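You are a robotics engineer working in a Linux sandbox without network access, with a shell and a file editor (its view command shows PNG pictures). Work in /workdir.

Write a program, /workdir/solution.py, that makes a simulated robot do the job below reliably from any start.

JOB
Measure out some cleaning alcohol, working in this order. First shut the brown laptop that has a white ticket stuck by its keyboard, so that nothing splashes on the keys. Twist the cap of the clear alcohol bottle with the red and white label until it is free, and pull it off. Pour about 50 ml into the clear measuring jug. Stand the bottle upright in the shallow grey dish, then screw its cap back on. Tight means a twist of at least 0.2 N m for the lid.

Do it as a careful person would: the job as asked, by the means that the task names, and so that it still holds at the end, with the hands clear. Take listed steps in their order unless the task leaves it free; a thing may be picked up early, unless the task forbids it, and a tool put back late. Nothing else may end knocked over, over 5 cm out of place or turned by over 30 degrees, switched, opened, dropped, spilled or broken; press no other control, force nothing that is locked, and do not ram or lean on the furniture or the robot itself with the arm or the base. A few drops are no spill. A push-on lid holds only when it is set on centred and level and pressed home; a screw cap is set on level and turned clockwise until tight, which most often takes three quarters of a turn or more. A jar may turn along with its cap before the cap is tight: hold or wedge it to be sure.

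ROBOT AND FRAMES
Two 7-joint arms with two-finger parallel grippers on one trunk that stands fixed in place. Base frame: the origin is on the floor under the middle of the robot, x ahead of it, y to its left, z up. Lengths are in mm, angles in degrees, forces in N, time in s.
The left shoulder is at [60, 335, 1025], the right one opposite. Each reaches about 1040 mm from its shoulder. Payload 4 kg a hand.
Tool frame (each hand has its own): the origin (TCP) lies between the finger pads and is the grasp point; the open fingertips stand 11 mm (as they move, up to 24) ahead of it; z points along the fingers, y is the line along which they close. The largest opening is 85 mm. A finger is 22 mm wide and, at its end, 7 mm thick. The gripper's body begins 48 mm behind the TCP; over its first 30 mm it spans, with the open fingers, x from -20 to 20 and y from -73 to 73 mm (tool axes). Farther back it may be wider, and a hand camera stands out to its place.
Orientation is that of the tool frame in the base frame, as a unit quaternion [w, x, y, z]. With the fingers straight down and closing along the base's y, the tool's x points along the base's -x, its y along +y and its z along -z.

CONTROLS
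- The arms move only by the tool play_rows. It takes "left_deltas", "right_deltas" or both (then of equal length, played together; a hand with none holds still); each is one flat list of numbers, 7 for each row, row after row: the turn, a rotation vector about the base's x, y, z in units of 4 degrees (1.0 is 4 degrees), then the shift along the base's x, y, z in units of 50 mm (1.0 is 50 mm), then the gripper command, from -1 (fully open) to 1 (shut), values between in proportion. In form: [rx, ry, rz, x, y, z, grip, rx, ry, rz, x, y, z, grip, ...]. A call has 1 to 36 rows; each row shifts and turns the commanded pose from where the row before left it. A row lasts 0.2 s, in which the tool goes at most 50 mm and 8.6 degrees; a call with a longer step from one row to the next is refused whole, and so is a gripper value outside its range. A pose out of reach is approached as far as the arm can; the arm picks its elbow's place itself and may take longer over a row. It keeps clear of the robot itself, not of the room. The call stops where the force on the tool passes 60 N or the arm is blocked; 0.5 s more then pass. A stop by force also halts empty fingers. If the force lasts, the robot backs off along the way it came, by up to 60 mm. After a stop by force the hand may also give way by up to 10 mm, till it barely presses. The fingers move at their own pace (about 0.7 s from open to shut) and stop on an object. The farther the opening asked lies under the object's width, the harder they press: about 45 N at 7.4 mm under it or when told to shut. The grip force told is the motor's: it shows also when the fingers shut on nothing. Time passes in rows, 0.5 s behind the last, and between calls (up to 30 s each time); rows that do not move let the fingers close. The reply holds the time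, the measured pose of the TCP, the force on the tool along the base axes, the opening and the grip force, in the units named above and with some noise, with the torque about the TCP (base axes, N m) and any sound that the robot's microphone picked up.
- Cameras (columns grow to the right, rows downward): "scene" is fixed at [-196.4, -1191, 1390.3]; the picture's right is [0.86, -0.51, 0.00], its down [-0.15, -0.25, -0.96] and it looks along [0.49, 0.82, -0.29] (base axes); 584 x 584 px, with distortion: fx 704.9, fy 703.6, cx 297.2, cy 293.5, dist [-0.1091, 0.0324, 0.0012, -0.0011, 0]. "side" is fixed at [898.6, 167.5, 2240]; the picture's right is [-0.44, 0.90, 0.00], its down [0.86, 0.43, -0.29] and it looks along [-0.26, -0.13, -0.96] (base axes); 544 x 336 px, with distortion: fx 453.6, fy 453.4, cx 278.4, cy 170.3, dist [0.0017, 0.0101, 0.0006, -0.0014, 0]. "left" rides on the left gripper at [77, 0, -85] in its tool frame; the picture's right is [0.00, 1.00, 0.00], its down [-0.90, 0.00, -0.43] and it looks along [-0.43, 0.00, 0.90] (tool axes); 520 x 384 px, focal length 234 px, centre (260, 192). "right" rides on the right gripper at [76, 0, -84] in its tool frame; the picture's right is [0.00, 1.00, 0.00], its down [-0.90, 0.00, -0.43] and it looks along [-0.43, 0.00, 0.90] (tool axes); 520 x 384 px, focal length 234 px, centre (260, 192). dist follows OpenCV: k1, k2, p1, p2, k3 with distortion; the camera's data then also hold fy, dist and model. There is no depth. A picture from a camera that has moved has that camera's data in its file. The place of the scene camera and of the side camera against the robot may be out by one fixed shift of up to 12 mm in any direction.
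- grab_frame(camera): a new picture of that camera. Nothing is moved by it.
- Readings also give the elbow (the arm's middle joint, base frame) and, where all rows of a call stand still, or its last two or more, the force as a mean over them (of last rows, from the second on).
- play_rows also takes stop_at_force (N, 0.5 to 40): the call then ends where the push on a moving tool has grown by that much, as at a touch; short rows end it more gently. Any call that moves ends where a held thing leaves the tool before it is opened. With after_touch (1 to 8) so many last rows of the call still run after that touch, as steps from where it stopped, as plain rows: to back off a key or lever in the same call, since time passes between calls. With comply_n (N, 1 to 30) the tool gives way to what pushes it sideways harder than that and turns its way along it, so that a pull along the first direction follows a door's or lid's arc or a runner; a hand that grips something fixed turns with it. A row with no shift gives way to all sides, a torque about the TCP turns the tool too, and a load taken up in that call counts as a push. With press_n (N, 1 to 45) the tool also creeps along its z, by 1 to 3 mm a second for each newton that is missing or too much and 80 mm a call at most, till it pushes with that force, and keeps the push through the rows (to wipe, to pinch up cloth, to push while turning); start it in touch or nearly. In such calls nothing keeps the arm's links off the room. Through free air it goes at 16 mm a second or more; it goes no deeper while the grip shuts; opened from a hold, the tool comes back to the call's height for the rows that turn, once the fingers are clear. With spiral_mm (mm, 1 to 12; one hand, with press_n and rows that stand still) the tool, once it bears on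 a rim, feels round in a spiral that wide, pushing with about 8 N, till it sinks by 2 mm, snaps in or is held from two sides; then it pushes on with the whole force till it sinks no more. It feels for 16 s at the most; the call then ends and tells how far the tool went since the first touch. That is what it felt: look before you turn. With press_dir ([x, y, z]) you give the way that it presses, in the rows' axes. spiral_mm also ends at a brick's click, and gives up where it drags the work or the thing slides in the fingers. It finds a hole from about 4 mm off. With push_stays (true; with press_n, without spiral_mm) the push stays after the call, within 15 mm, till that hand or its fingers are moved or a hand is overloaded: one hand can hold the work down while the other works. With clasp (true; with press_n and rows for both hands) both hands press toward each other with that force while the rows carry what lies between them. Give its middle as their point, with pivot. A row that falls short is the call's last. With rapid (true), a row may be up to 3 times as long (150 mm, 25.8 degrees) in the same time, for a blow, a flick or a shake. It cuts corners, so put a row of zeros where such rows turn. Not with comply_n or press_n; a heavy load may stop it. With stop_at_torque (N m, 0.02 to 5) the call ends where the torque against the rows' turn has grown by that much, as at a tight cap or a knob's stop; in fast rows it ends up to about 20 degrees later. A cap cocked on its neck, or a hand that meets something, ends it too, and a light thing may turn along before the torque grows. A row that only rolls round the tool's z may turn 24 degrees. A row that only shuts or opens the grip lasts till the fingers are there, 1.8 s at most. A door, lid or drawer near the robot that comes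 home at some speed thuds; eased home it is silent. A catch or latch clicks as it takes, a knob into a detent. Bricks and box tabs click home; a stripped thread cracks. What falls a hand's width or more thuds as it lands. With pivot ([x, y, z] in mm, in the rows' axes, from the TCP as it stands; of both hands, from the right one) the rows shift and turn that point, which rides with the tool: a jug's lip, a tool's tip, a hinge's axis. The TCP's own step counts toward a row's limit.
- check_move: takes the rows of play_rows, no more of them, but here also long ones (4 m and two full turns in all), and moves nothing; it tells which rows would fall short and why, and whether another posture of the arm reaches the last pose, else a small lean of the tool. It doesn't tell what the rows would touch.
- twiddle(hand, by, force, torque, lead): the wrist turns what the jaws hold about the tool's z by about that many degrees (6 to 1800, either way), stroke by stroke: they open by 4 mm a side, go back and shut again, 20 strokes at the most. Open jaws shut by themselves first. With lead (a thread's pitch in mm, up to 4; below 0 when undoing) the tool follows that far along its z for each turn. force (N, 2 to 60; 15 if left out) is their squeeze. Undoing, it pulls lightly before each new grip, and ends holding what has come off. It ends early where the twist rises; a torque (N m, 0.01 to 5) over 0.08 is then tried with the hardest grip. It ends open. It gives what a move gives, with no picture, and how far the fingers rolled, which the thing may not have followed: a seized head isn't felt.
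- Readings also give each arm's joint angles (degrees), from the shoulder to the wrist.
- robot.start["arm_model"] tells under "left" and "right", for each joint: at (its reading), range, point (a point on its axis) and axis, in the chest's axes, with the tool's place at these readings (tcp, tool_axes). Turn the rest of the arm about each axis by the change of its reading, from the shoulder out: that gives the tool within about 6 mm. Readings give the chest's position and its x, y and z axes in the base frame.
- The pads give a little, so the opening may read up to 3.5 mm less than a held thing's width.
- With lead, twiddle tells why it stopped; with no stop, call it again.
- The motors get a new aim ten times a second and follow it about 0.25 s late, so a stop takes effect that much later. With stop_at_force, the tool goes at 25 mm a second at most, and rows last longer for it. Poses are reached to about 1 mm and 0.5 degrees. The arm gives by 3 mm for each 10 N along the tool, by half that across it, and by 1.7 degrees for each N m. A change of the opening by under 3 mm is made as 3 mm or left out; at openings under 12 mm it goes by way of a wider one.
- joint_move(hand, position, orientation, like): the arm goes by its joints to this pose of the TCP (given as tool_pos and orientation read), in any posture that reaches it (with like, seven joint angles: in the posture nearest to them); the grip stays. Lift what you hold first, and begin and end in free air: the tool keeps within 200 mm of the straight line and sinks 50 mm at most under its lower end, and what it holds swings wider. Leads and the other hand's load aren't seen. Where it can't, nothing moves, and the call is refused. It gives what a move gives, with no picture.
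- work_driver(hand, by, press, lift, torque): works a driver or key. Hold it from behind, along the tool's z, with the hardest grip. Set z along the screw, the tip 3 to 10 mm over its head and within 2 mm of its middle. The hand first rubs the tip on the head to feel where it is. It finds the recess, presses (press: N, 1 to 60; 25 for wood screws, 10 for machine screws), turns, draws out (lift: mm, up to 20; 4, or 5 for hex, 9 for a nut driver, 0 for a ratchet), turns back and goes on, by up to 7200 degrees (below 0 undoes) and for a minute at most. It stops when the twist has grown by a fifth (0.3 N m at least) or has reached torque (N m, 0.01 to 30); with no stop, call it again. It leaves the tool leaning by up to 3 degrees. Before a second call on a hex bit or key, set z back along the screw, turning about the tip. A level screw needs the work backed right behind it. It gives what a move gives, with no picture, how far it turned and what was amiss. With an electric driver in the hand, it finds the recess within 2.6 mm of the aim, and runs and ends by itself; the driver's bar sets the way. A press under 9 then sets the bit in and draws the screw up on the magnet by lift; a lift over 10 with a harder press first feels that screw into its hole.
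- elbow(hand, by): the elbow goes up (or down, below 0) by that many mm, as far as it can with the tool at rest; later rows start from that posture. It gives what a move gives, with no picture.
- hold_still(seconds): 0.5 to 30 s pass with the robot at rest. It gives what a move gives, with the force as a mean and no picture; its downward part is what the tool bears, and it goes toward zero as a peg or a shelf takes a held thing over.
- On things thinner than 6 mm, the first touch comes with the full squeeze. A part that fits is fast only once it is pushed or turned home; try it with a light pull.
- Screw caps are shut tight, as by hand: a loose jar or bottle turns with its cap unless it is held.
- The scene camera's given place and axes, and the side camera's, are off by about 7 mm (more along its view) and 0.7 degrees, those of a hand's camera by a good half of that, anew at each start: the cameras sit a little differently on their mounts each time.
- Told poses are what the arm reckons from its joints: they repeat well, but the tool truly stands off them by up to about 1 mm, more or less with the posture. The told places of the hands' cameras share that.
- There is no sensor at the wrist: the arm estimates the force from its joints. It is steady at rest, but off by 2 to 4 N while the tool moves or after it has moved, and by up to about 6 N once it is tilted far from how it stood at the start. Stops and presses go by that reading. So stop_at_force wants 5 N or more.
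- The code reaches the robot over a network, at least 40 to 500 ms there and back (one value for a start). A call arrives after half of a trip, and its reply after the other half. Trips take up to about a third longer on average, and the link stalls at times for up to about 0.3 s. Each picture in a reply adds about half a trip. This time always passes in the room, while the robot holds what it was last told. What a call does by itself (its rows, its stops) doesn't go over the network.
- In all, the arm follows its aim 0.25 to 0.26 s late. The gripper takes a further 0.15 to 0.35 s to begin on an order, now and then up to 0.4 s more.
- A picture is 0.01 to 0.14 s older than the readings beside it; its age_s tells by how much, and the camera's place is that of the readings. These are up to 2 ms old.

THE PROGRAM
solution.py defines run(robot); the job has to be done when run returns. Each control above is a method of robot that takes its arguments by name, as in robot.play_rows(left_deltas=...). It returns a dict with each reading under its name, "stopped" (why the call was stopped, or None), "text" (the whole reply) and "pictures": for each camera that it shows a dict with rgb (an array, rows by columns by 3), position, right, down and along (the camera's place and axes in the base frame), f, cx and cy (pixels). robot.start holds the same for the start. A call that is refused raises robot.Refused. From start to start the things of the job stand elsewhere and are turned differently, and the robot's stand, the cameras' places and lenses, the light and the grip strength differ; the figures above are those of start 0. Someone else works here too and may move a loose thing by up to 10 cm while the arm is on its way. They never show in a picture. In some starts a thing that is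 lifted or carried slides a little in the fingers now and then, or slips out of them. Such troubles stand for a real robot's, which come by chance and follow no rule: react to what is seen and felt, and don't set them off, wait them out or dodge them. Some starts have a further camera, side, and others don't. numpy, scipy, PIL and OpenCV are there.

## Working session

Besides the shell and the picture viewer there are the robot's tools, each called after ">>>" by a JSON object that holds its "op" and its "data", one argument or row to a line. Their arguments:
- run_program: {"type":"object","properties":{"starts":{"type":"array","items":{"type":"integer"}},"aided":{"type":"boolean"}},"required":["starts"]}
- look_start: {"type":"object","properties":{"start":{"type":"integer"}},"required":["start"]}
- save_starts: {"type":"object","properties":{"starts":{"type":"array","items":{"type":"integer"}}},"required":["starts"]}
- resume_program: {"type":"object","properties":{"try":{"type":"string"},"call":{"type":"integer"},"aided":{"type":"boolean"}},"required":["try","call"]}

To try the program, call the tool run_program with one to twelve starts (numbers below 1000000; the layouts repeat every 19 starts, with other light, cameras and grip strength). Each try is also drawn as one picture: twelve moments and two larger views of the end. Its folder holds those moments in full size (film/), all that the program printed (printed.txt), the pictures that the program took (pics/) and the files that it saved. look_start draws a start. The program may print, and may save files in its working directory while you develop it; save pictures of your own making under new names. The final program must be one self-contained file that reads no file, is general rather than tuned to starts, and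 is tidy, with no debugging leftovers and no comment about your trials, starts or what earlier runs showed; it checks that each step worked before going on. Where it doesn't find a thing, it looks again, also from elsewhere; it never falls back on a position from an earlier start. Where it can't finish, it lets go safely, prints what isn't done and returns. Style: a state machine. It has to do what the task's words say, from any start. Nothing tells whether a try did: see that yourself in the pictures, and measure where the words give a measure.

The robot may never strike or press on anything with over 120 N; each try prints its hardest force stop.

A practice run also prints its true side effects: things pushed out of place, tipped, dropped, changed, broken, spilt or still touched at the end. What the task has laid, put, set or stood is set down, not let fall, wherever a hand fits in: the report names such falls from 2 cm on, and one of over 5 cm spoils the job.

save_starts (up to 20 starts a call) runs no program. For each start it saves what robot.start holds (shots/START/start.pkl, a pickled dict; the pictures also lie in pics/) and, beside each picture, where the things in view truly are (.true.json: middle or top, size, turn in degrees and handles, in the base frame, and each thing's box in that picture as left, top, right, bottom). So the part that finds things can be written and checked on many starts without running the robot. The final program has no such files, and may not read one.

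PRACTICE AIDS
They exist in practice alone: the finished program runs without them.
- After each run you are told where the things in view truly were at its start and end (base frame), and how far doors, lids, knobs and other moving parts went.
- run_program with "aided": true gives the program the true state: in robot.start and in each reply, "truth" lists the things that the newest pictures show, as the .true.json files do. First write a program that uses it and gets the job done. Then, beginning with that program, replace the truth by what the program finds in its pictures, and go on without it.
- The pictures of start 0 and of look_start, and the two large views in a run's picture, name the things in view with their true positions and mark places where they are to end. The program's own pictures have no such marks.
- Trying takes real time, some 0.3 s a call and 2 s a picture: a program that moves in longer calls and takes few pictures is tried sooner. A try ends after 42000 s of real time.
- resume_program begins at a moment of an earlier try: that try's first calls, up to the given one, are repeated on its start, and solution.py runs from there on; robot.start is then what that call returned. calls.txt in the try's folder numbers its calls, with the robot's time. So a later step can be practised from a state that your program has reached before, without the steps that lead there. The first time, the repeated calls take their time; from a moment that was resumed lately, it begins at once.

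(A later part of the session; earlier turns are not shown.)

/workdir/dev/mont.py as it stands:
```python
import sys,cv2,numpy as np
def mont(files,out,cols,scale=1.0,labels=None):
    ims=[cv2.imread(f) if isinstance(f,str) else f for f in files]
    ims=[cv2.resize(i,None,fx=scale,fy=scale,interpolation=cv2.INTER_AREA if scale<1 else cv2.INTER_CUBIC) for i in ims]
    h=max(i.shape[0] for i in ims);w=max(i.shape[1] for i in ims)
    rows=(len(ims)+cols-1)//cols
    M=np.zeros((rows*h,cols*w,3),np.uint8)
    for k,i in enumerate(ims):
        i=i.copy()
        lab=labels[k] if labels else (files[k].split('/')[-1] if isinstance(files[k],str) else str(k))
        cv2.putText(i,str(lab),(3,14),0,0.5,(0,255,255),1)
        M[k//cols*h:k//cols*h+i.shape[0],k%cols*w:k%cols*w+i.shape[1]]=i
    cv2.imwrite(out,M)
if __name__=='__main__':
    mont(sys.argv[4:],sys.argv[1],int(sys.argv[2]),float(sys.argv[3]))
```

View /workdir/view/a.png

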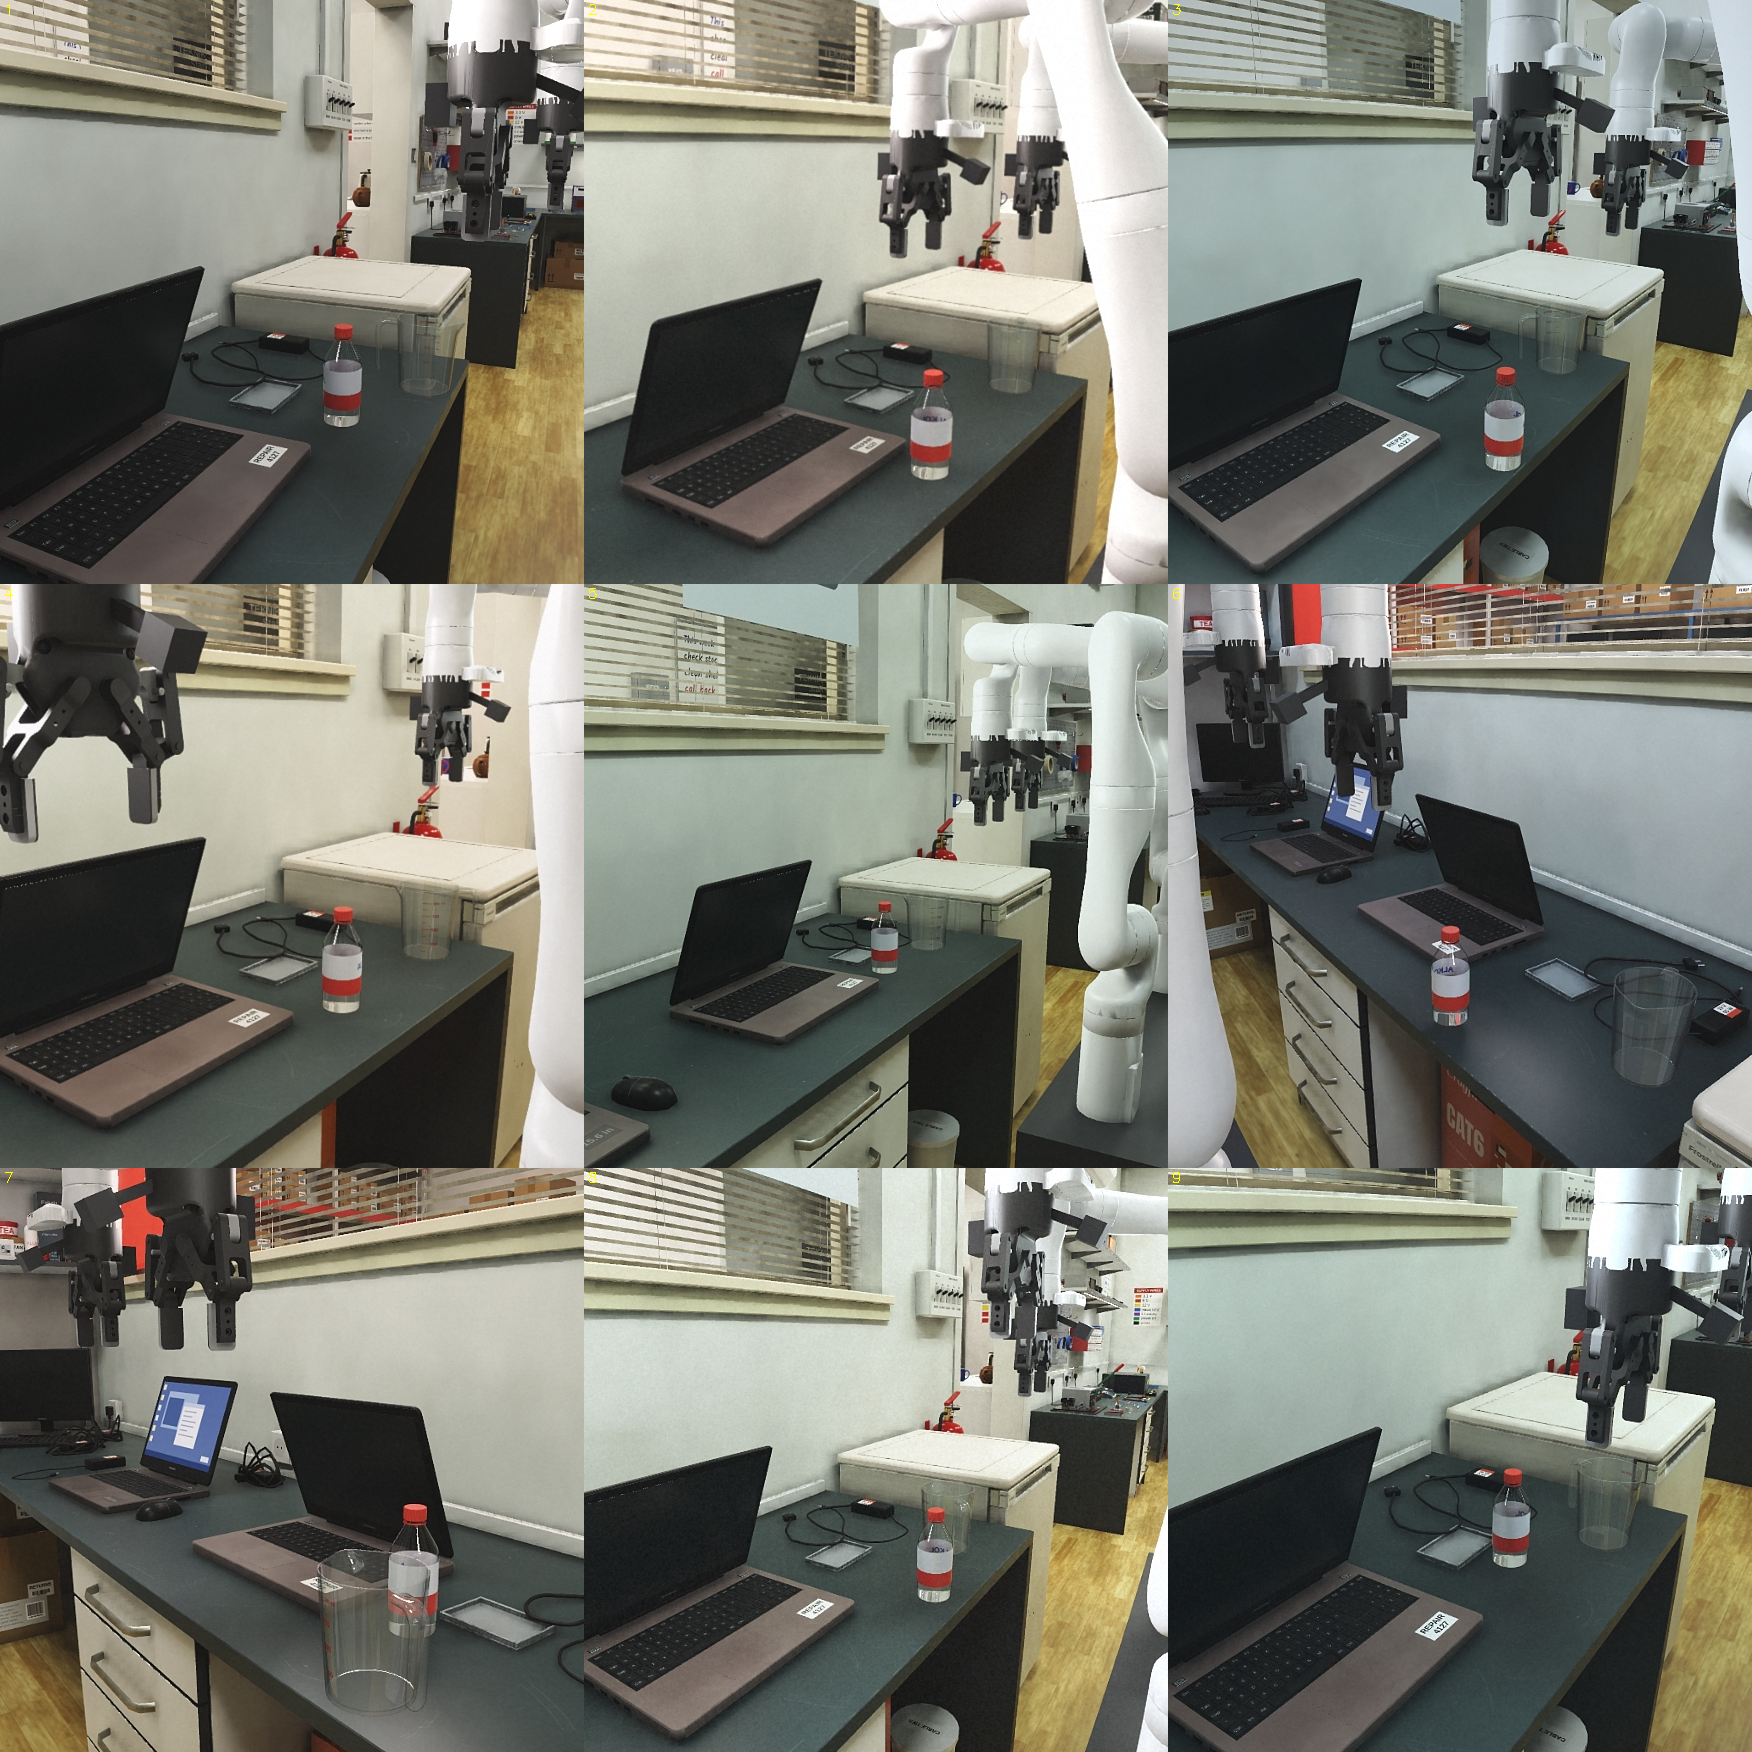

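View /workdir/view/b.png

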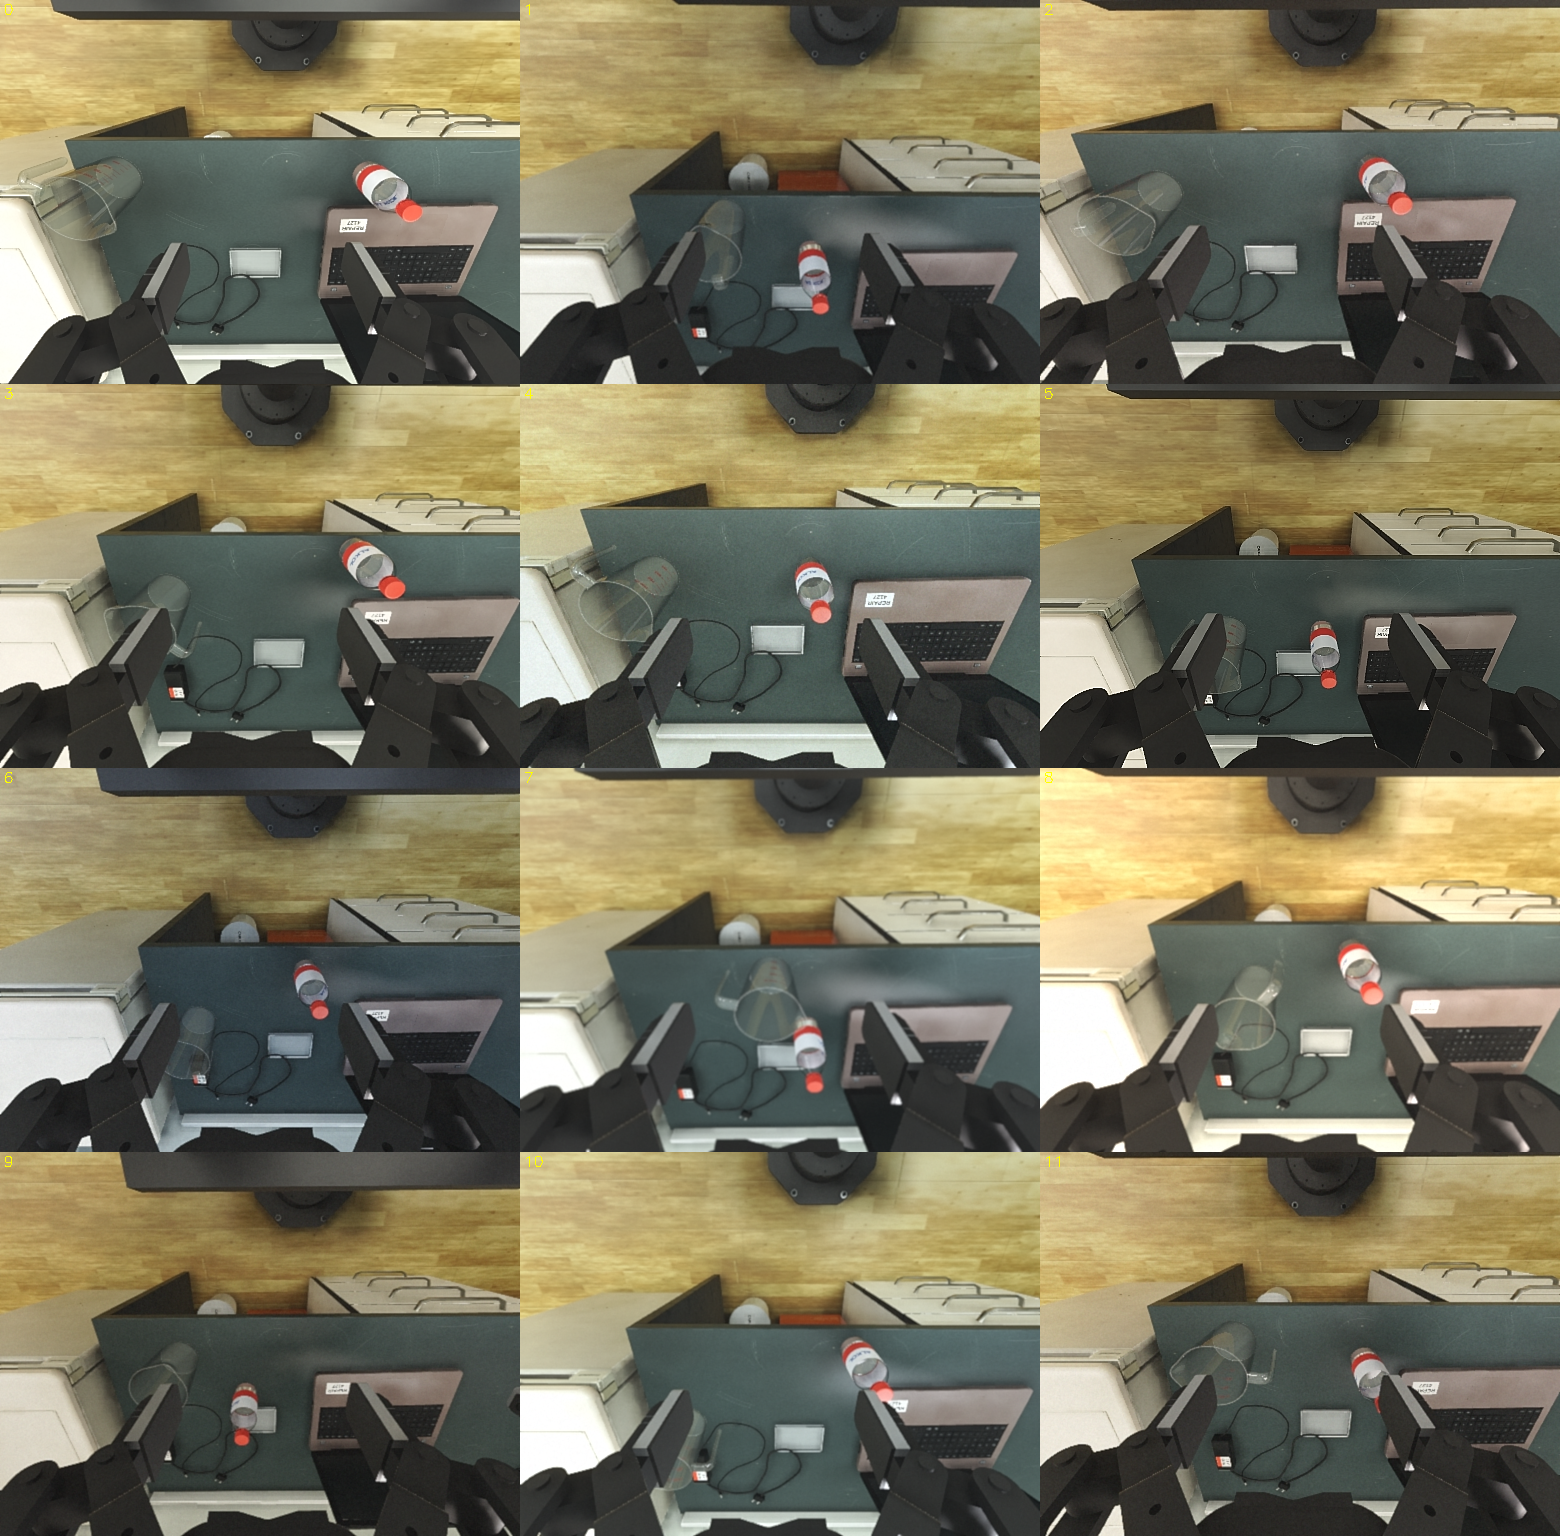

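```bash
cd /workdir; python3 -c "
import sys,json,cv2; sys.path.insert(0,'dev')
from mont import mont
ims=[];lab=[]
for s in [1,2,3,4,6,7,8,9,12,13,16,17]:
    t={x['name']:x for x in json.load(open(f'shots/{s}/pics/000_scene.true.json'))['things']}
    b=t['alcohol bottle'].get('box')
    if not b: continue
    im=cv2.imread(f'shots/{s}/pics/000_scene.png')
    cx,cy=(b[0]+b[2])//2,(b[1]+b[3])//2-5; h=int((b[3]-b[1])*0.65)
    c=im[max(0,cy-h):cy+h,cx-h//2:cx+h//2]
    ims.append(cv2.resize(c,(230,460),interpolation=cv2.INTER_CUBIC));lab.append(s)
mont(ims,'view/a.png',6,1,lab)
"
```

```text
(no output)
```

View /workdir/view/a.png

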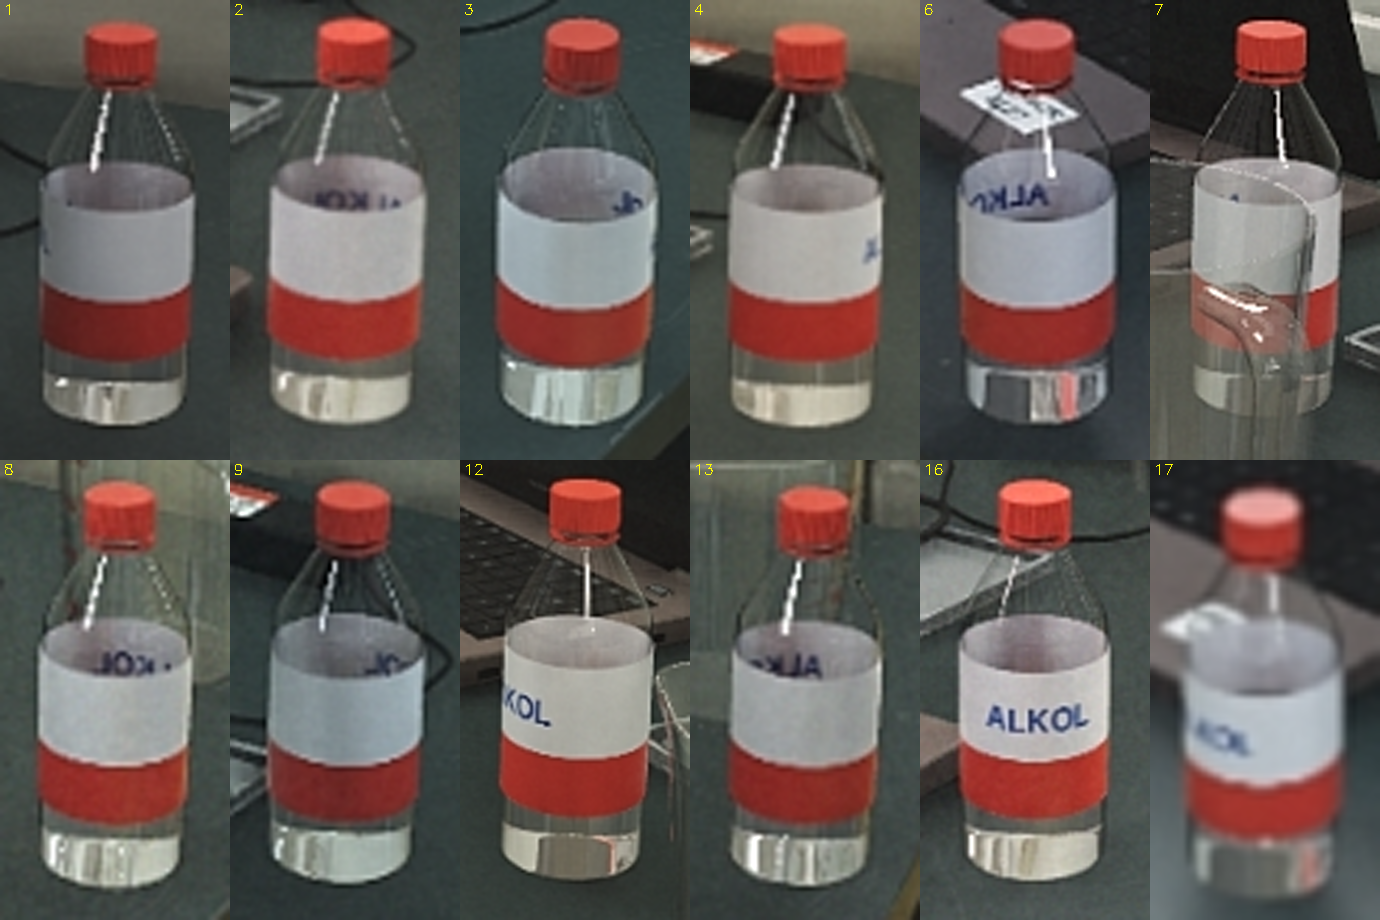

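```bash
cd /workdir; cat > dev/kin.py <<'E'
import numpy as np
from scipy.spatial.transform import Rotation as Rot
def unit(v):
    v=np.asarray(v,float); return v/np.linalg.norm(v)
def rot(axis,deg):
    x,y,z=unit(axis); a=np.radians(deg); K=np.array([[0,-z,y],[z,0,-x],[-y,x,0]])
    return np.eye(3)+np.sin(a)*K+(1-np.cos(a))*K@K
class Chain:
    def __init__(s,m,chest):
        s.at=np.array(m['at']); s.lo,s.hi=np.array(m['range']).T
        s.pt=np.array(m['point'])+chest; s.ax=np.array([unit(a) for a in m['axis']])
        s.tcp=np.array(m['tcp'])+chest; s.R=np.array(m['tool_axes']).T
    def fk(s,q):
        R=np.eye(3); t=np.zeros(3); P=[];A=[]
        for i in range(7):
            p=R@s.pt[i]+t; a=R@s.ax[i]; P.append(p);A.append(a)
            Q=rot(a,q[i]-s.at[i]); R=Q@R; t=Q@(t-p)+p
        return R@s.tcp+t,R@s.R,np.array(P),np.array(A)
    def ik(s,p,R,q0,iters=60,margin=2):
        q=np.array(q0,float)
        for _ in range(iters):
            pp,RR,P,A=s.fk(q)
            e=np.r_[p-pp,200*Rot.from_matrix(R@RR.T).as_rotvec()]
            if np.linalg.norm(e)<0.3: break
            J=np.c_[np.cross(A,pp-P),200*A].T
            dq=np.degrees(J.T@np.linalg.solve(J@J.T+100*np.eye(6),e))
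            dq*=min(1,20/np.abs(dq).max())
            q=np.clip(q+dq,s.lo+margin,s.hi-margin)
        return q,np.linalg.norm(e)
def tool(az,pitch,cam_up=True):
    """fingers point along azimuth az, pitch degrees below level"""
    a,p=np.radians([az,pitch])
    z=np.array([np.cos(a)*np.cos(p),np.sin(a)*np.cos(p),-np.sin(p)])
    x=np.array([np.cos(a)*np.sin(p),np.sin(a)*np.sin(p),np.cos(p)])
    if not cam_up: x=-x
    return np.c_[x,np.cross(z,x),z]
E
python3 - <<'E'
import sys,pickle; sys.path.insert(0,'/workdir/dev')
from kin import *
np.set_printoptions(precision=1,suppress=True,linewidth=150)
st=pickle.load(open('/workdir/shots/0/start.pkl','rb'))
C={h:Chain(st['arm_model'][h],np.array(st['chest position'])) for h in('left','right')}
for s in range(19):
    t=pickle.load(open(f'/workdir/shots/{s}/start.pkl','rb'))
    print(s,[ (t[h+'_joint angles'],np.round(C[h].fk(t[h+'_joint angles'])[0]-t[h+'_tool_pos'],1).tolist()) for h in C], t['left_orientation'], t['arm_model']['left']['axis'][0], t['arm_model']['right']['axis'][0])
E
```

```text
0 [([1.5, 2.6, -11.9, 85.1, 0.5, 92.4, 166.6], [-0.6, -0.2, -0.1]), ([35.5, 8.3, -0.9, 78.6, 0.1, 93.1, 143.4], [0.2, -0.5, 0.0])] [0.0, 0.0, 1.0, 0.0] [0.0, 0.0, -1.0] [0.0, 0.0, 1.0]
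1 [([5.5, 15.2, -27.0, 71.7, 6.8, 94.7, 148.8], [0.1, 0.0, -0.3]), ([-50.9, 31.1, -105.6, 84.9, 30.5, 102.2, 129.9], [-0.2, 0.0, -0.0])] [-0.001, 0.0, 1.0, 0.0] [0.0, 0.0, -1.0] [0.0, 0.0, 1.0]
2 [([-7.9, 14.4, -41.0, 74.6, 9.3, 94.3, 148.6], [0.0, -0.5, -0.1]), ([35.7, 9.1, -1.5, 77.6, 0.3, 93.3, 142.7], [0.4, -0.6, 0.0])] [0.0, 0.0, 1.0, -0.001] [0.0, 0.0, -1.0] [0.0, 0.0, 1.0]
3 [([-62.2, 17.6, -97.8, 75.1, 18.3, 106.4, 149.3], [0.5, -0.4, 0.2]), ([38.9, 11.8, -0.5, 74.3, 0.1, 93.9, 140.6], [0.1, -0.3, -0.4])] [0.001, -0.001, 1.0, 0.001] [0.0, 0.0, -1.0] [0.0, 0.0, 1.0]
4 [([-8.9, 5.1, 35.0, 78.1, -2.9, 97.6, -136.6], [0.0, -0.4, -0.1]), ([0.4, 14.9, -32.6, 72.7, 8.0, 94.6, 148.5], [0.2, -0.6, 0.4])] [0.001, -0.001, 1.0, 0.001] [0.0, 0.0, -1.0] [0.0, 0.0, 1.0]
5 [([26.4, 0.8, -3.5, 82.0, 0.1, 97.2, 150.1], [-0.1, 0.0, 0.0]), ([34.6, 7.6, -1.0, 74.1, 0.1, 98.4, 144.5], [0.5, -0.4, -0.4])] [0.0, 0.0, 1.0, 0.0] [0.0, 0.0, -1.0] [0.0, 0.0, 1.0]
6 [([47.3, -1.6, 19.9, 72.8, 0.5, 108.6, 152.8], [-0.1, -0.3, 0.3]), ([31.5, 3.2, 0.1, 74.7, 0.0, 102.1, 148.7], [-0.7, -0.4, 0.0])] [0.0, 0.0, 1.0, 0.0] [0.0, 0.0, -1.0] [0.0, 0.0, 1.0]
7 [([-41.1, 19.0, -80.7, 80.7, 18.9, 95.8, 143.0], [-0.1, -0.1, -0.1]), ([14.2, 7.5, -24.2, 80.3, 3.1, 92.9, 141.9], [-0.4, -0.2, -0.2])] [0.0, 0.0, 1.0, 0.0] [0.0, 0.0, -1.0] [0.0, 0.0, 1.0]
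8 [([73.1, -8.6, 40.1, 75.6, 5.9, 110.9, 148.9], [-0.2, -0.3, 0.3]), ([35.6, 10.4, -3.1, 76.0, 0.6, 93.6, 141.3], [0.1, -0.8, -0.1])] [0.0, 0.0, 1.0, 0.0] [0.0, 0.0, -1.0] [0.0, 0.0, 1.0]
9 [([40.9, 13.3, 0.4, 72.2, -0.1, 94.4, 139.5], [-0.3, -0.3, 0.5]), ([56.5, -2.7, 27.9, 78.3, 1.3, 104.0, 151.6], [0.3, -0.7, 0.1])] [0.0, 0.0, 1.0, 0.0] [0.0, 0.0, -1.0] [0.0, 0.0, 1.0]
10 [([29.6, 0.3, 0.9, 76.5, 0.0, 103.2, 151.3], [-0.1, -0.2, -0.3]), ([-1.2, 13.6, -32.2, 74.2, 7.2, 94.2, 150.2], [-0.3, -0.6, -0.0])] [0.0, 0.0, 1.0, 0.0] [0.0, 0.0, -1.0] [0.0, 0.0, 1.0]
11 [([-58.5, 18.7, -96.7, 75.0, 19.5, 106.4, 147.1], [-0.3, 0.2, -0.2]), ([38.5, 10.8, -0.1, 75.5, 0.1, 93.7, 141.6], [-0.3, -0.1, 0.2])] [0.0, 0.001, 1.0, 0.001] [0.0, 0.0, -1.0] [0.0, 0.0, 1.0]
12 [([-14.2, 24.1, 32.6, 59.6, -12.8, 99.5, -137.7], [0.1, 0.2, -0.0]), ([116.7, -32.1, 77.3, 82.7, 32.2, 102.9, 146.3], [-0.4, -0.4, -0.1])] [0.0, 0.0, 1.0, 0.0] [0.0, 0.0, -1.0] [0.0, 0.0, 1.0]
13 [([28.1, 4.6, -5.0, 74.5, 0.4, 100.9, 147.0], [-0.0, -0.3, -0.2]), ([40.5, -1.2, 12.8, 75.6, 0.4, 105.6, 152.4], [0.2, -0.2, -0.3])] [0.0, 0.0, 1.0, 0.0] [0.0, 0.0, -1.0] [0.0, 0.0, 1.0]
14 [([-25.3, 4.6, 10.5, 82.8, -0.8, 92.6, -144.2], [-0.1, -0.1, 0.1]), ([73.7, -6.5, 41.3, 80.8, 4.7, 103.9, 148.9], [0.2, 0.2, 0.2])] [0.0, 0.0, 1.0, 0.0] [0.0, 0.0, -1.0] [0.0, 0.0, 1.0]
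15 [([29.3, 26.3, -12.5, 54.2, 5.5, 100.1, 140.4], [-0.1, -0.2, 0.1]), ([79.4, -11.8, 42.3, 75.7, 8.6, 112.8, 145.6], [-0.1, -0.6, -0.1])] [-0.002, 0.0, 1.0, 0.0] [0.0, 0.0, -1.0] [0.0, 0.0, 1.0]
16 [([-61.0, 5.1, -5.5, 82.3, 0.5, 92.6, -124.5], [-0.3, 0.1, -0.0]), ([32.2, 24.9, -5.2, 55.8, 2.2, 99.4, 143.3], [0.2, -0.7, -0.4])] [0.0, 0.0, 1.0, 0.0] [0.0, 0.0, -1.0] [0.0, 0.0, 1.0]
17 [([-11.7, 5.6, 34.0, 73.6, -3.3, 101.8, -135.1], [-0.6, -0.4, 0.1]), ([31.6, 4.8, -0.4, 69.0, 0.0, 106.2, 148.0], [0.2, -0.2, -0.2])] [0.0, 0.0, 1.0, -0.001] [0.0, 0.0, -1.0] [0.0, 0.0, 1.0]
18 [([-32.7, 4.7, 8.2, 82.8, -0.6, 92.6, -139.4], [-0.8, 0.3, -0.2]), ([-44.7, 22.5, -88.8, 81.6, 22.8, 97.3, 138.9], [-0.2, -0.6, -0.1])] [0.0, -0.001, 1.0, 0.0] [0.0, 0.0, -1.0] [0.0, 0.0, 1.0]
```

```bash
cd /workdir; cat > dev/x_lib.py <<'E'
import cv2, time, json, pickle
np.set_printoptions(precision=1,suppress=True,linewidth=160)
def q2R(q): return Rot.from_quat([q[1],q[2],q[3],q[0]]).as_matrix()
def R2q(R):
    x,y,z,w=Rot.from_matrix(R).as_quat(); return [float(w),float(x),float(y),float(z)]
def g_of(w): return float(np.clip(1-2*w/85.0,-1,1))
class X:
    def __init__(s,robot):
        s.r=robot; s.last=robot.start
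        s.grip={h:(-1.0 if s.last[h+'_grip_width']>80 else 1.0) for h in('left','right')}
        if 'arm_model' in s.last:
            s.ch={h:Chain(s.last['arm_model'][h],np.array(s.last['chest position'])) for h in s.grip}
        s.truth={}; s.note(s.last); s.n=0
    def note(s,o):
        if 'left_tool_pos' in o: s.last=o
        tr=o.get('truth')
        if tr:
            if isinstance(tr,dict): tr=tr.get('things',[])
            for t in tr: s.truth[t['name']]=t
        return o
    def pose(s,h): return np.array(s.last[h+'_tool_pos']),q2R(s.last[h+'_orientation'])
    def q(s,h): return np.array(s.last[h+'_joint angles'])
    def show(s,h,tag=''):
        o=s.last; p,R=s.pose(h)
        print(tag,'t',o['clock'],h,p,'z',np.round(R[:,2],2).tolist(),'F',o[h+'_force'],'T',o[h+'_ft_torque'],'w',o[h+'_grip_width'],o[h+'_gripper_force'],'q',s.q(h),'stop',o['stopped'],{k:v for k,v in o.items() if 'sound' in k or 'hear' in k})
    def rows(s,h,poses,grip=None,**kw):
        if grip is not None: s.grip[h]=grip
        p,R=s.pose(h); rows=[]
        for pp,RR in poses:
            rows.append([*(np.degrees(Rot.from_matrix(RR@R.T).as_rotvec())/4),*((pp-p)/50),s.grip[h]]); p,R=pp,RR
        for i in range(0,len(rows),36):
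            o=s.note(s.r.play_rows(**{h+'_deltas':[float(v) for r in rows[i:i+36] for v in r]},**kw))
            if o['stopped']: break
        return o
    def go(s,h,pos=None,R=None,grip=None,v=30,w=7,**kw):
        p0,R0=s.pose(h); pos=p0 if pos is None else np.array(pos,float); R=R0 if R is None else R
        rv=Rot.from_matrix(R@R0.T).as_rotvec()
        n=int(max(1,np.ceil(np.linalg.norm(pos-p0)/v),np.ceil(np.degrees(np.linalg.norm(rv))/w)))
        return s.rows(h,[(p0+(pos-p0)*k/n,Rot.from_rotvec(rv*k/n).as_matrix()@R0) for k in range(1,n+1)],grip,**kw)
    def jm(s,h,pos,R,like=None):
        kw={} if like is None else {'like':[float(v) for v in like]}
        return s.note(s.r.joint_move(hand=h,position=[float(v) for v in pos],orientation=R2q(R),**kw))
    def pic(s,cam,name=None):
        o=s.note(s.r.grab_frame(camera=cam)); p=o['pictures'][cam]
        if name:
            cv2.imwrite(name+'.png',p['rgb'][...,::-1])
            pickle.dump(dict(pic=p,truth=dict(s.truth),last={k:v for k,v in s.last.items() if k not in('pictures','truth')}),open(name+'.pkl','wb'))
        return p
E
cat > dev/x1.py <<'E'
def run(robot):
    x=X(robot); import os; print(os.getcwd(), [m for m in dir(robot) if not m.startswith('_')])
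    print(robot.start['truth'])
    t=time.time()
    o=x.go('left',x.pose('left')[0]+[0,0,30]); print(time.time()-t, o.keys(), o['pictures'].keys()); print(o['text'])
    o=robot.check_move(left_deltas=[0,0,0,20,0,0,-1]); print(o.keys()); print(o['text'])
    o=robot.check_move(left_deltas=[0,0,0,1,0,0,-1]); print(o['text'])
    for sec in (0.5,2,5,5):
        o=robot.hold_still(seconds=sec); print(o['left_force'],o['left_ft_torque'],o['right_force'])
    print(o['text'])
    t=time.time(); o=robot.grab_frame(camera='left'); print(time.time()-t,o.keys()); print(o['text'])
    # right hand: side view of the bottle
    b=np.array(x.truth['alcohol bottle']['centre'])
    R=tool(80,10); p=np.array([b[0],b[1],835])-R[:,2]*130
    q,e=x.ch['right'].ik(p,R,[0,40,0,110,90,60,0]); print(q,e)
    try:
        o=x.jm('right',p+[0,0,200],R); x.show('right'); print(o['text'])
    except robot.Refused as e: print('refused',e)
    x.pic('right','r_a'); x.pic('scene','s_a')
E
cat > dev/mk.sh <<'E'
#!/bin/bash
cd /workdir; cat dev/kin.py dev/x_lib.py "$@" > solution.py
E
chmod +x dev/mk.sh; dev/mk.sh dev/x1.py
```

```text
(no output)
```

>>> {"op": "run_program", "data": {
  "starts": [0],
  "aided": true
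}}

```text
start 0: the program ran to its end; ended at 25 s after 11 calls; force stops 0; side effects: none; picture: runs/002_start0/film.png
truly, at the start (base frame, mm): ticketed laptop lid middle [759.0, 244.0, 914.0], turned to 70.0 degrees (shut 0.0, open 112.0); alcohol bottle middle [456.0, 124.0, 844.0], turned 114.0 degrees; measuring jug middle [456.0, -427.0, 832.0], turned -122.0 degrees; parts dish middle [700.0, -120.0, 766.0], turned 90.0 degrees; lid middle [456.0, 124.0, 923.0], turned 114.0 degrees
truly, at the end (base frame, mm): ticketed laptop lid middle [759.0, 244.0, 914.0], turned to 70.0 degrees (shut 0.0, open 112.0); alcohol bottle middle [456.0, 124.0, 844.0], turned 114.0 degrees; measuring jug middle [456.0, -427.0, 832.0], turned -122.0 degrees; parts dish middle [700.0, -120.0, 766.0], turned 90.0 degrees; lid middle [456.0, 124.0, 923.0], turned 114.0 degrees; ticketed laptop middle [670.0, 242.0, 770.0], turned -89.0 degrees
truly, parts that move: ticketed laptop lid turns from 0 (shut) to 112 (open) degrees: 70 at the start, 70 to 70 on the way, 70 at the end
 143.4]
right_elbow: [113.1, -299.1, 1440.9]
left joints allow a turn about the tool's z of: [10.0, -340.0]
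chest position: [-0.0, -0.1, 1024.8]
chest axes: [[1.0, 0.0, -0.0001], [0.0, 1.0, 0.0], [0.0001, 0.0, 1.0]]
dict_keys(['stopped', 'text', 'left hand would fall short', 'truth', 'pictures'])
left hand would fall short: row 1 (row 1: joint 6 at its end (1 is at the shoulder); short by 770.0 mm and 0.0 degrees; no clear posture reaches the last pose from here)
every row is in reach
[0.1, 0.7, -0.3] [-0.05, -0.08, -0.14] [0.1, 0.1, -0.1]
[0.0, 0.9, -0.3] [-0.08, -0.1, -0.14] [0.1, 0.0, -0.4]
[0.1, 0.7, -0.2] [-0.06, -0.08, -0.14] [0.1, 0.0, -0.2]
[-0.1, 0.7, 0.0] [-0.06, -0.11, -0.14] [-0.1, 0.1, -0.2]
clock: 17.6
left_tool_pos: [382.1, 256.0, 1178.6]
left_orientation: [0.0, 0.0, 1.0, 0.0]
left_force: [-0.1, 0.7, 0.0]
left_mean force: [0.0, 0.7, -0.15]
left_ft_torque: [-0.06, -0.11, -0.14]
left_grip_width: 85.1
left_gripper_force: 0.1
left_joint angles: [1.7, 3.0, -11.8, 79.2, 0.6, 97.9, 166.6]
left_elbow: [81.2, 334.9, 1445.0]
right_tool_pos: [360.8, -107.1, 1148.6]
right_orientation: [0.0, 0.002, 1.0, 0.0]
right_force: [-0.1, 0.1, -0.2]
right_mean force: [0.05, 0.08, -0.21]
right_ft_torque: [0.0, 0.0, 0.01]
right_grip_width: 85.1
right_gripper_force: 0.0
right_joint angles: [35.5, 8.3, -0.9, 78.6, 0.1, 93.1, 143.4]
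right_elbow: [113.1, -299.1, 1440.9]
chest position: [-0.1, -0.1, 1024.8]
chest axes: [[1.0, 0.0, 0.0], [0.0, 1.0, 0.0], [0.0, 0.0, 1.0]]
1.1524503231048584 dict_keys(['stopped', 'text', 'taken', 'truth', 'pictures'])
taken
[-41.2  98.8 -69.4 125.5  27.3  -7.8  80.7] 0.107669941105117
 t 24.1 right [ 433.5   -2.1 1057.4] z [0.17, 0.97, -0.17] F [3.2, 1.7, -1.0] T [0.36, -0.24, 0.14] w 85.1 0.0 q [133.6 -71.3  89.1 130.3  14.8  -2.9  59.6] stop None {}
clock: 24.1
left_tool_pos: [381.9, 255.9, 1178.7]
left_orientation: [0.0, 0.0, 1.0, 0.0]
left_force: [0.0, 0.5, -0.7]
left_ft_torque: [-0.06, -0.08, -0.14]
left_grip_width: 85.1
left_gripper_force: 0.0
left_joint angles: [1.7, 3.0, -11.9, 79.2, 0.6, 97.9, 166.6]
left_elbow: [81.2, 334.9, 1445.0]
right_tool_pos: [433.5, -2.1, 1057.4]
right_orientation: [-0.414, 0.587, 0.491, 0.493]
right_force: [3.2, 1.7, -1.0]
right_ft_torque: [0.36, -0.24, 0.14]
right_grip_width: 85.1
right_gripper_force: 0.0
right_joint angles: [133.6, -71.3, 89.1, 130.3, 14.8, -2.9, 59.6]
right_elbow: [342.1, -608.9, 1165.9]
chest position: [-0.1, -0.1, 1024.8]
chest axes: [[1.0, 0.0, 0.0], [0.0, 1.0, 0.0], [0.0, 0.0, 1.0]]
```

```bash
cd /workdir; ls -R runs/002_start0 | head -50; head -c 2500 runs/002_start0/printed.txt; cat runs/002_start0/calls.txt
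```

```text
runs/002_start0:
calls.txt
film
film.png
pics
printed.txt
r_a.pkl
r_a.png
s_a.pkl
s_a.png
solution.py

runs/002_start0/film:
00_0s.png
01_6s.png
02_6s.png
03_12s.png
04_12s.png
05_18s.png
06_18s.png
07_24s.png
08_24s.png
09_25s.png
10_25s.png
11_25s.png

runs/002_start0/pics:
000_left.json
000_left.png
000_right.json
000_right.png
000_scene.json
000_scene.png
000_side.json
000_side.png
011_left.json
011_left.png
014_right.json
014_right.png
015_scene.json
015_scene.png
/workdir/runs/002_start0 ['Refused', 'start']
[{'name': 'ticketed laptop lid', 'centre': [759.0, 244.0, 914.0], 'handles': [[713.0, 243.0, 1039.0]], 'moves': 'turns', 'axis': [-0.02, 1.0, 0.0], 'pivot': [805.0, 245.0, 786.0], 'now': 70.0, 'shut_open': [0.0, 112.0]}, {'name': 'alcohol bottle', 'centre': [456.0, 124.0, 844.0], 'size': [64.0, 64.0, 168.0], 'yaw': 114.0, 'tilt': 0, 'foot_top_z': [760.0, 928.0]}, {'name': 'measuring jug', 'centre': [456.0, -427.0, 832.0], 'size': [173.0, 120.0, 145.0], 'yaw': -122.0, 'tilt': 0, 'foot_top_z': [760.0, 905.0], 'handles': [[414.0, -495.0, 840.0]]}, {'name': 'parts dish', 'centre': [700.0, -120.0, 766.0], 'size': [130.0, 90.0, 12.0], 'yaw': 90.0, 'tilt': 0, 'foot_top_z': [760.0, 772.0]}, {'name': 'lid', 'centre': [456.0, 124.0, 923.0], 'size': [30.0, 30.0, 16.0], 'yaw': 114.0, 'tilt': 0, 'foot_top_z': [915.0, 931.0]}]
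1.991011619567871 dict_keys(['stopped', 'text', 'clock', 'left_tool_pos', 'left_orientation', 'left_force', 'left_ft_torque', 'left_grip_width', 'left_gripper_force', 'left_joint angles', 'left_elbow', 'right_tool_pos', 'right_orientation', 'right_force', 'right_ft_torque', 'right_grip_width', 'right_gripper_force', 'right_joint angles', 'right_elbow', "left joints allow a turn about the tool's z of", 'chest position', 'chest axes', 'truth', 'pictures']) dict_keys([])
clock: 0.9
left_tool_pos: [382.1, 256.0, 1179.0]
left_orientation: [0.001, 0.0, 1.0, 0.0]
left_force: [0.2, 1.0, -0.4]
left_ft_torque: [-0.1, -0.07, -0.14]
left_grip_width: 85.1
left_gripper_force: 0.0
left_joint angles: [1.7, 2.9, -11.8, 79.2, 0.6, 97.8, 166.6]
left_elbow: [80.1, 335.1, 1445.1]
right_tool_pos: [360.9, -107.1, 1148.6]
right_orientation: [0.0, 0.002, 1.0, 0.0]
right_force: [0.0, 0.2, -0.3]
right_ft_torque: [-0.01, -0.01, -0.01]
right_grip_width: 85.1
right_gripper_force: 0.1
right_joint angles: [35.5, 8.3, -0.9, 78.6, 0.1, 93.1, 143.4]
right_elbow: [113.1, -299.1, 1440.9]
left joints allow a turn about the tool's z of: [10.0, -340.0]
chest position: [-0.0, -0.1, 1024.8]
chest axes: [[1.0, 0.0, -0.0001], [0.0, 1.0, 0.0], [0.0001, 0.0, 1.0]]
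dict_keys(['stopped', 'text', 'left hand would fall short', 'truth', 'pictures'])
left hand would fall short: row 1 (row 1: joint 6 at its end (1 is at the shoulder); short by 770.0 mm and 0.0 degrees; no clear posture reaches the last pose from here)
every row is in reach
[0.1, 0.7, -0.3] [-0.05, -0.08, -0.14] [0.1, 0.1, -0.1]
[0.0, 0.9, -0.3] [-0.08, -0.1, -0.14] [0.1, 0.0, -0.4]
[0.1,1 0.9 s play_rows
2 1.3 s check_move
3 1.7 s check_move
4 3.0 s hold_still
5 5.9 s hold_still
6 11.8 s hold_still
7 17.6 s hold_still
8 18.0 s grab_frame
9 24.1 s joint_move
10 24.4 s grab_frame
11 25.0 s grab_frame
```

View /workdir/runs/002_start0/film.png

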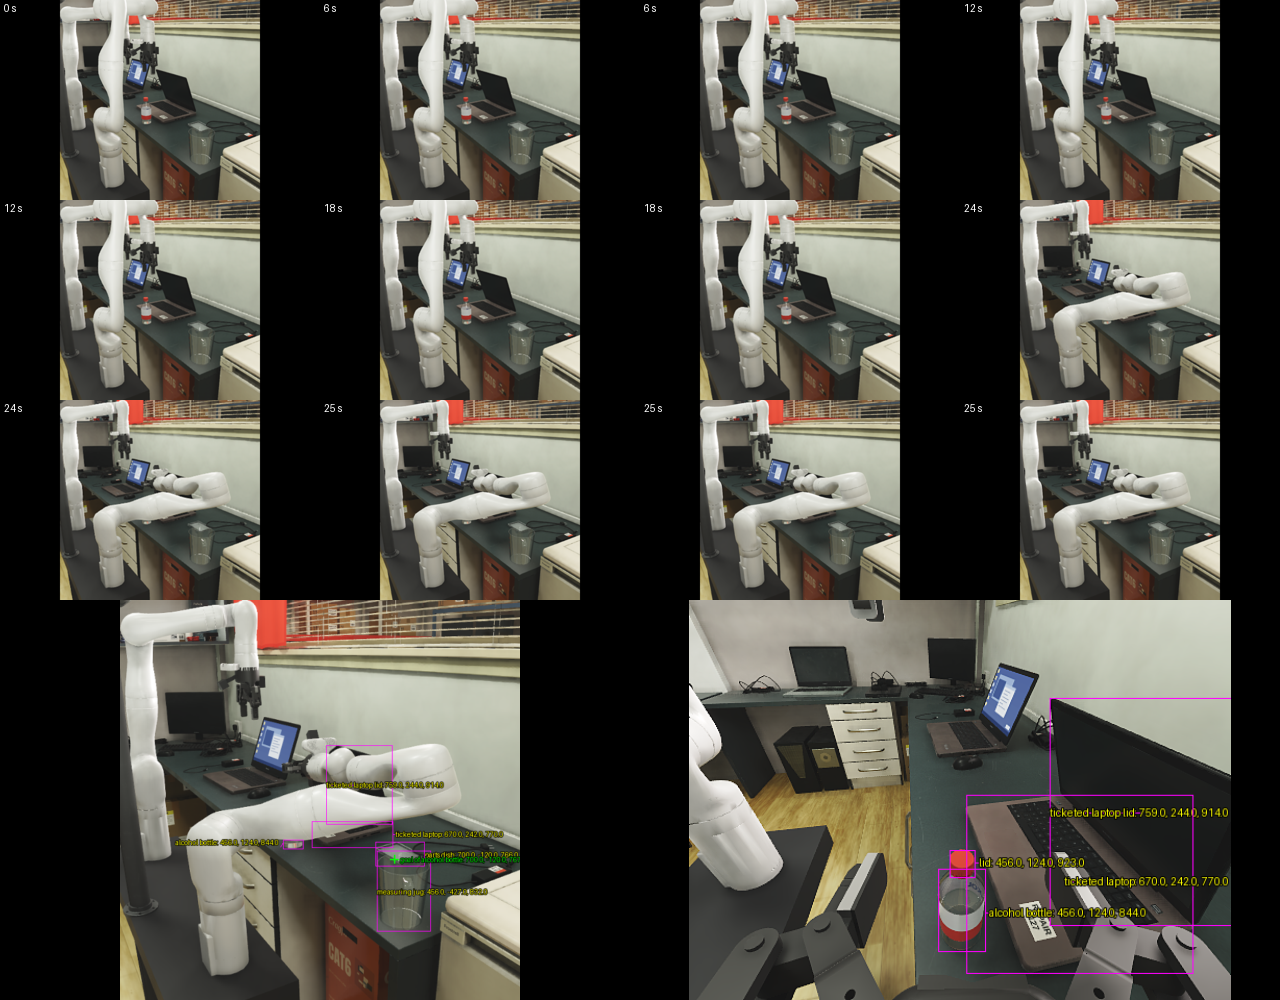

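```bash
cd /workdir; cat >> dev/x_lib.py <<'E'
def best_ik(ch,p,R,h,near=None,n=25):
    rng=np.random.default_rng(0); best=None
    sg=1
    az=np.degrees(np.arctan2(p[1]-(335 if h=='left' else -335),p[0]-60))
    for k in range(n):
        q0=np.array([-az if h=='left' else az,30,0,90,0,0,0])+rng.normal(size=7)*[30,20,30,15,70,40,70]*(k>0)
        q,e=ch.ik(p,R,q0)
        if e>1: continue
        P=ch.fk(q)[2]
        m=np.minimum(q-ch.lo,ch.hi-q)
        c=-P[3][2]/10+np.sum(np.maximum(0,40-m)**2)/20+(np.abs(q[[0,2,4,6]])**2).sum()/1500
        if near is not None: c+=np.abs(q-near).sum()/10
        if best is None or c<best[0]: best=(c,q)
    return None if best is None else best[1]
def jgo(x,h,p,R):
    q=best_ik(x.ch[h],np.array(p,float),R,h); print('like',q)
    o=x.jm(h,p,R,q); x.show(h,'jm'); return o
def close_lid(x):
    L=x.truth['ticketed laptop lid']; P=np.array(L['pivot'])+[0,60,0]
    def pose(a,r=235,off=5):
        pitch=np.interp(a,[0,45,90],[78,48,45])
        R=tool(0,pitch); c,s=np.cos(np.radians(a)),np.sin(np.radians(a))
        tip=P+r*np.array([-c,0,s])+off*np.array([s,0,c])
        return tip-R[:,2]*24,R
    p,R=pose(88,r=255)
    jgo(x,'left',p+[-60,0,90],R)
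    x.go('left',p+[0,0,60],R,grip=1); x.go('left',p,R); x.show('left','behind')
    x.pic('scene','lid0')
    for a0,a1 in((88,70),(70,55),(55,40),(40,20),(20,6)):
        x.rows('left',[pose(a,r=np.interp(a,[45,88],[235,255])) for a in np.arange(a0-2,a1-.1,-2)]); x.show('left','a%d'%a1); print(x.truth['ticketed laptop lid']['now'])
        if a1==55: x.pic('scene','lid1')
    p,R=x.pose('left')
    o=x.go('left',p-[0,0,45],v=3,stop_at_force=15); x.show('left','press'); print(x.truth['ticketed laptop lid']['now'],o['text'][-300:])
    x.pic('scene','lid2')
    x.go('left',x.pose('left')[0]+[0,0,200]); print(x.truth['ticketed laptop lid']['now'])
E
cat > dev/x1.py <<'E'
def run(robot):
    x=X(robot)
    close_lid(x)
    b=np.array(x.truth['alcohol bottle']['centre']); 
    R=tool(-75,15); g=np.array([b[0],b[1],838]); pre=g-R[:,2]*110
    x.go('left',None,None,grip=-1)
    jgo(x,'left',pre+[0,0,150],R)
    x.go('left',pre,R); x.show('left','pre'); x.pic('left','l_pre')
    x.go('left',g,R,v=15); x.show('left','at'); x.pic('left','l_at')
    for w in (70,66,63,60,57):
        x.go('left',g,R,grip=g_of(w)); x.note(robot.hold_still(seconds=0.5)); x.show('left','w%d'%w)
    x.pic('left','l_grip'); x.pic('scene','s_grip')
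    print(x.truth)
E
dev/mk.sh dev/x1.py
```

```text
(no output)
```

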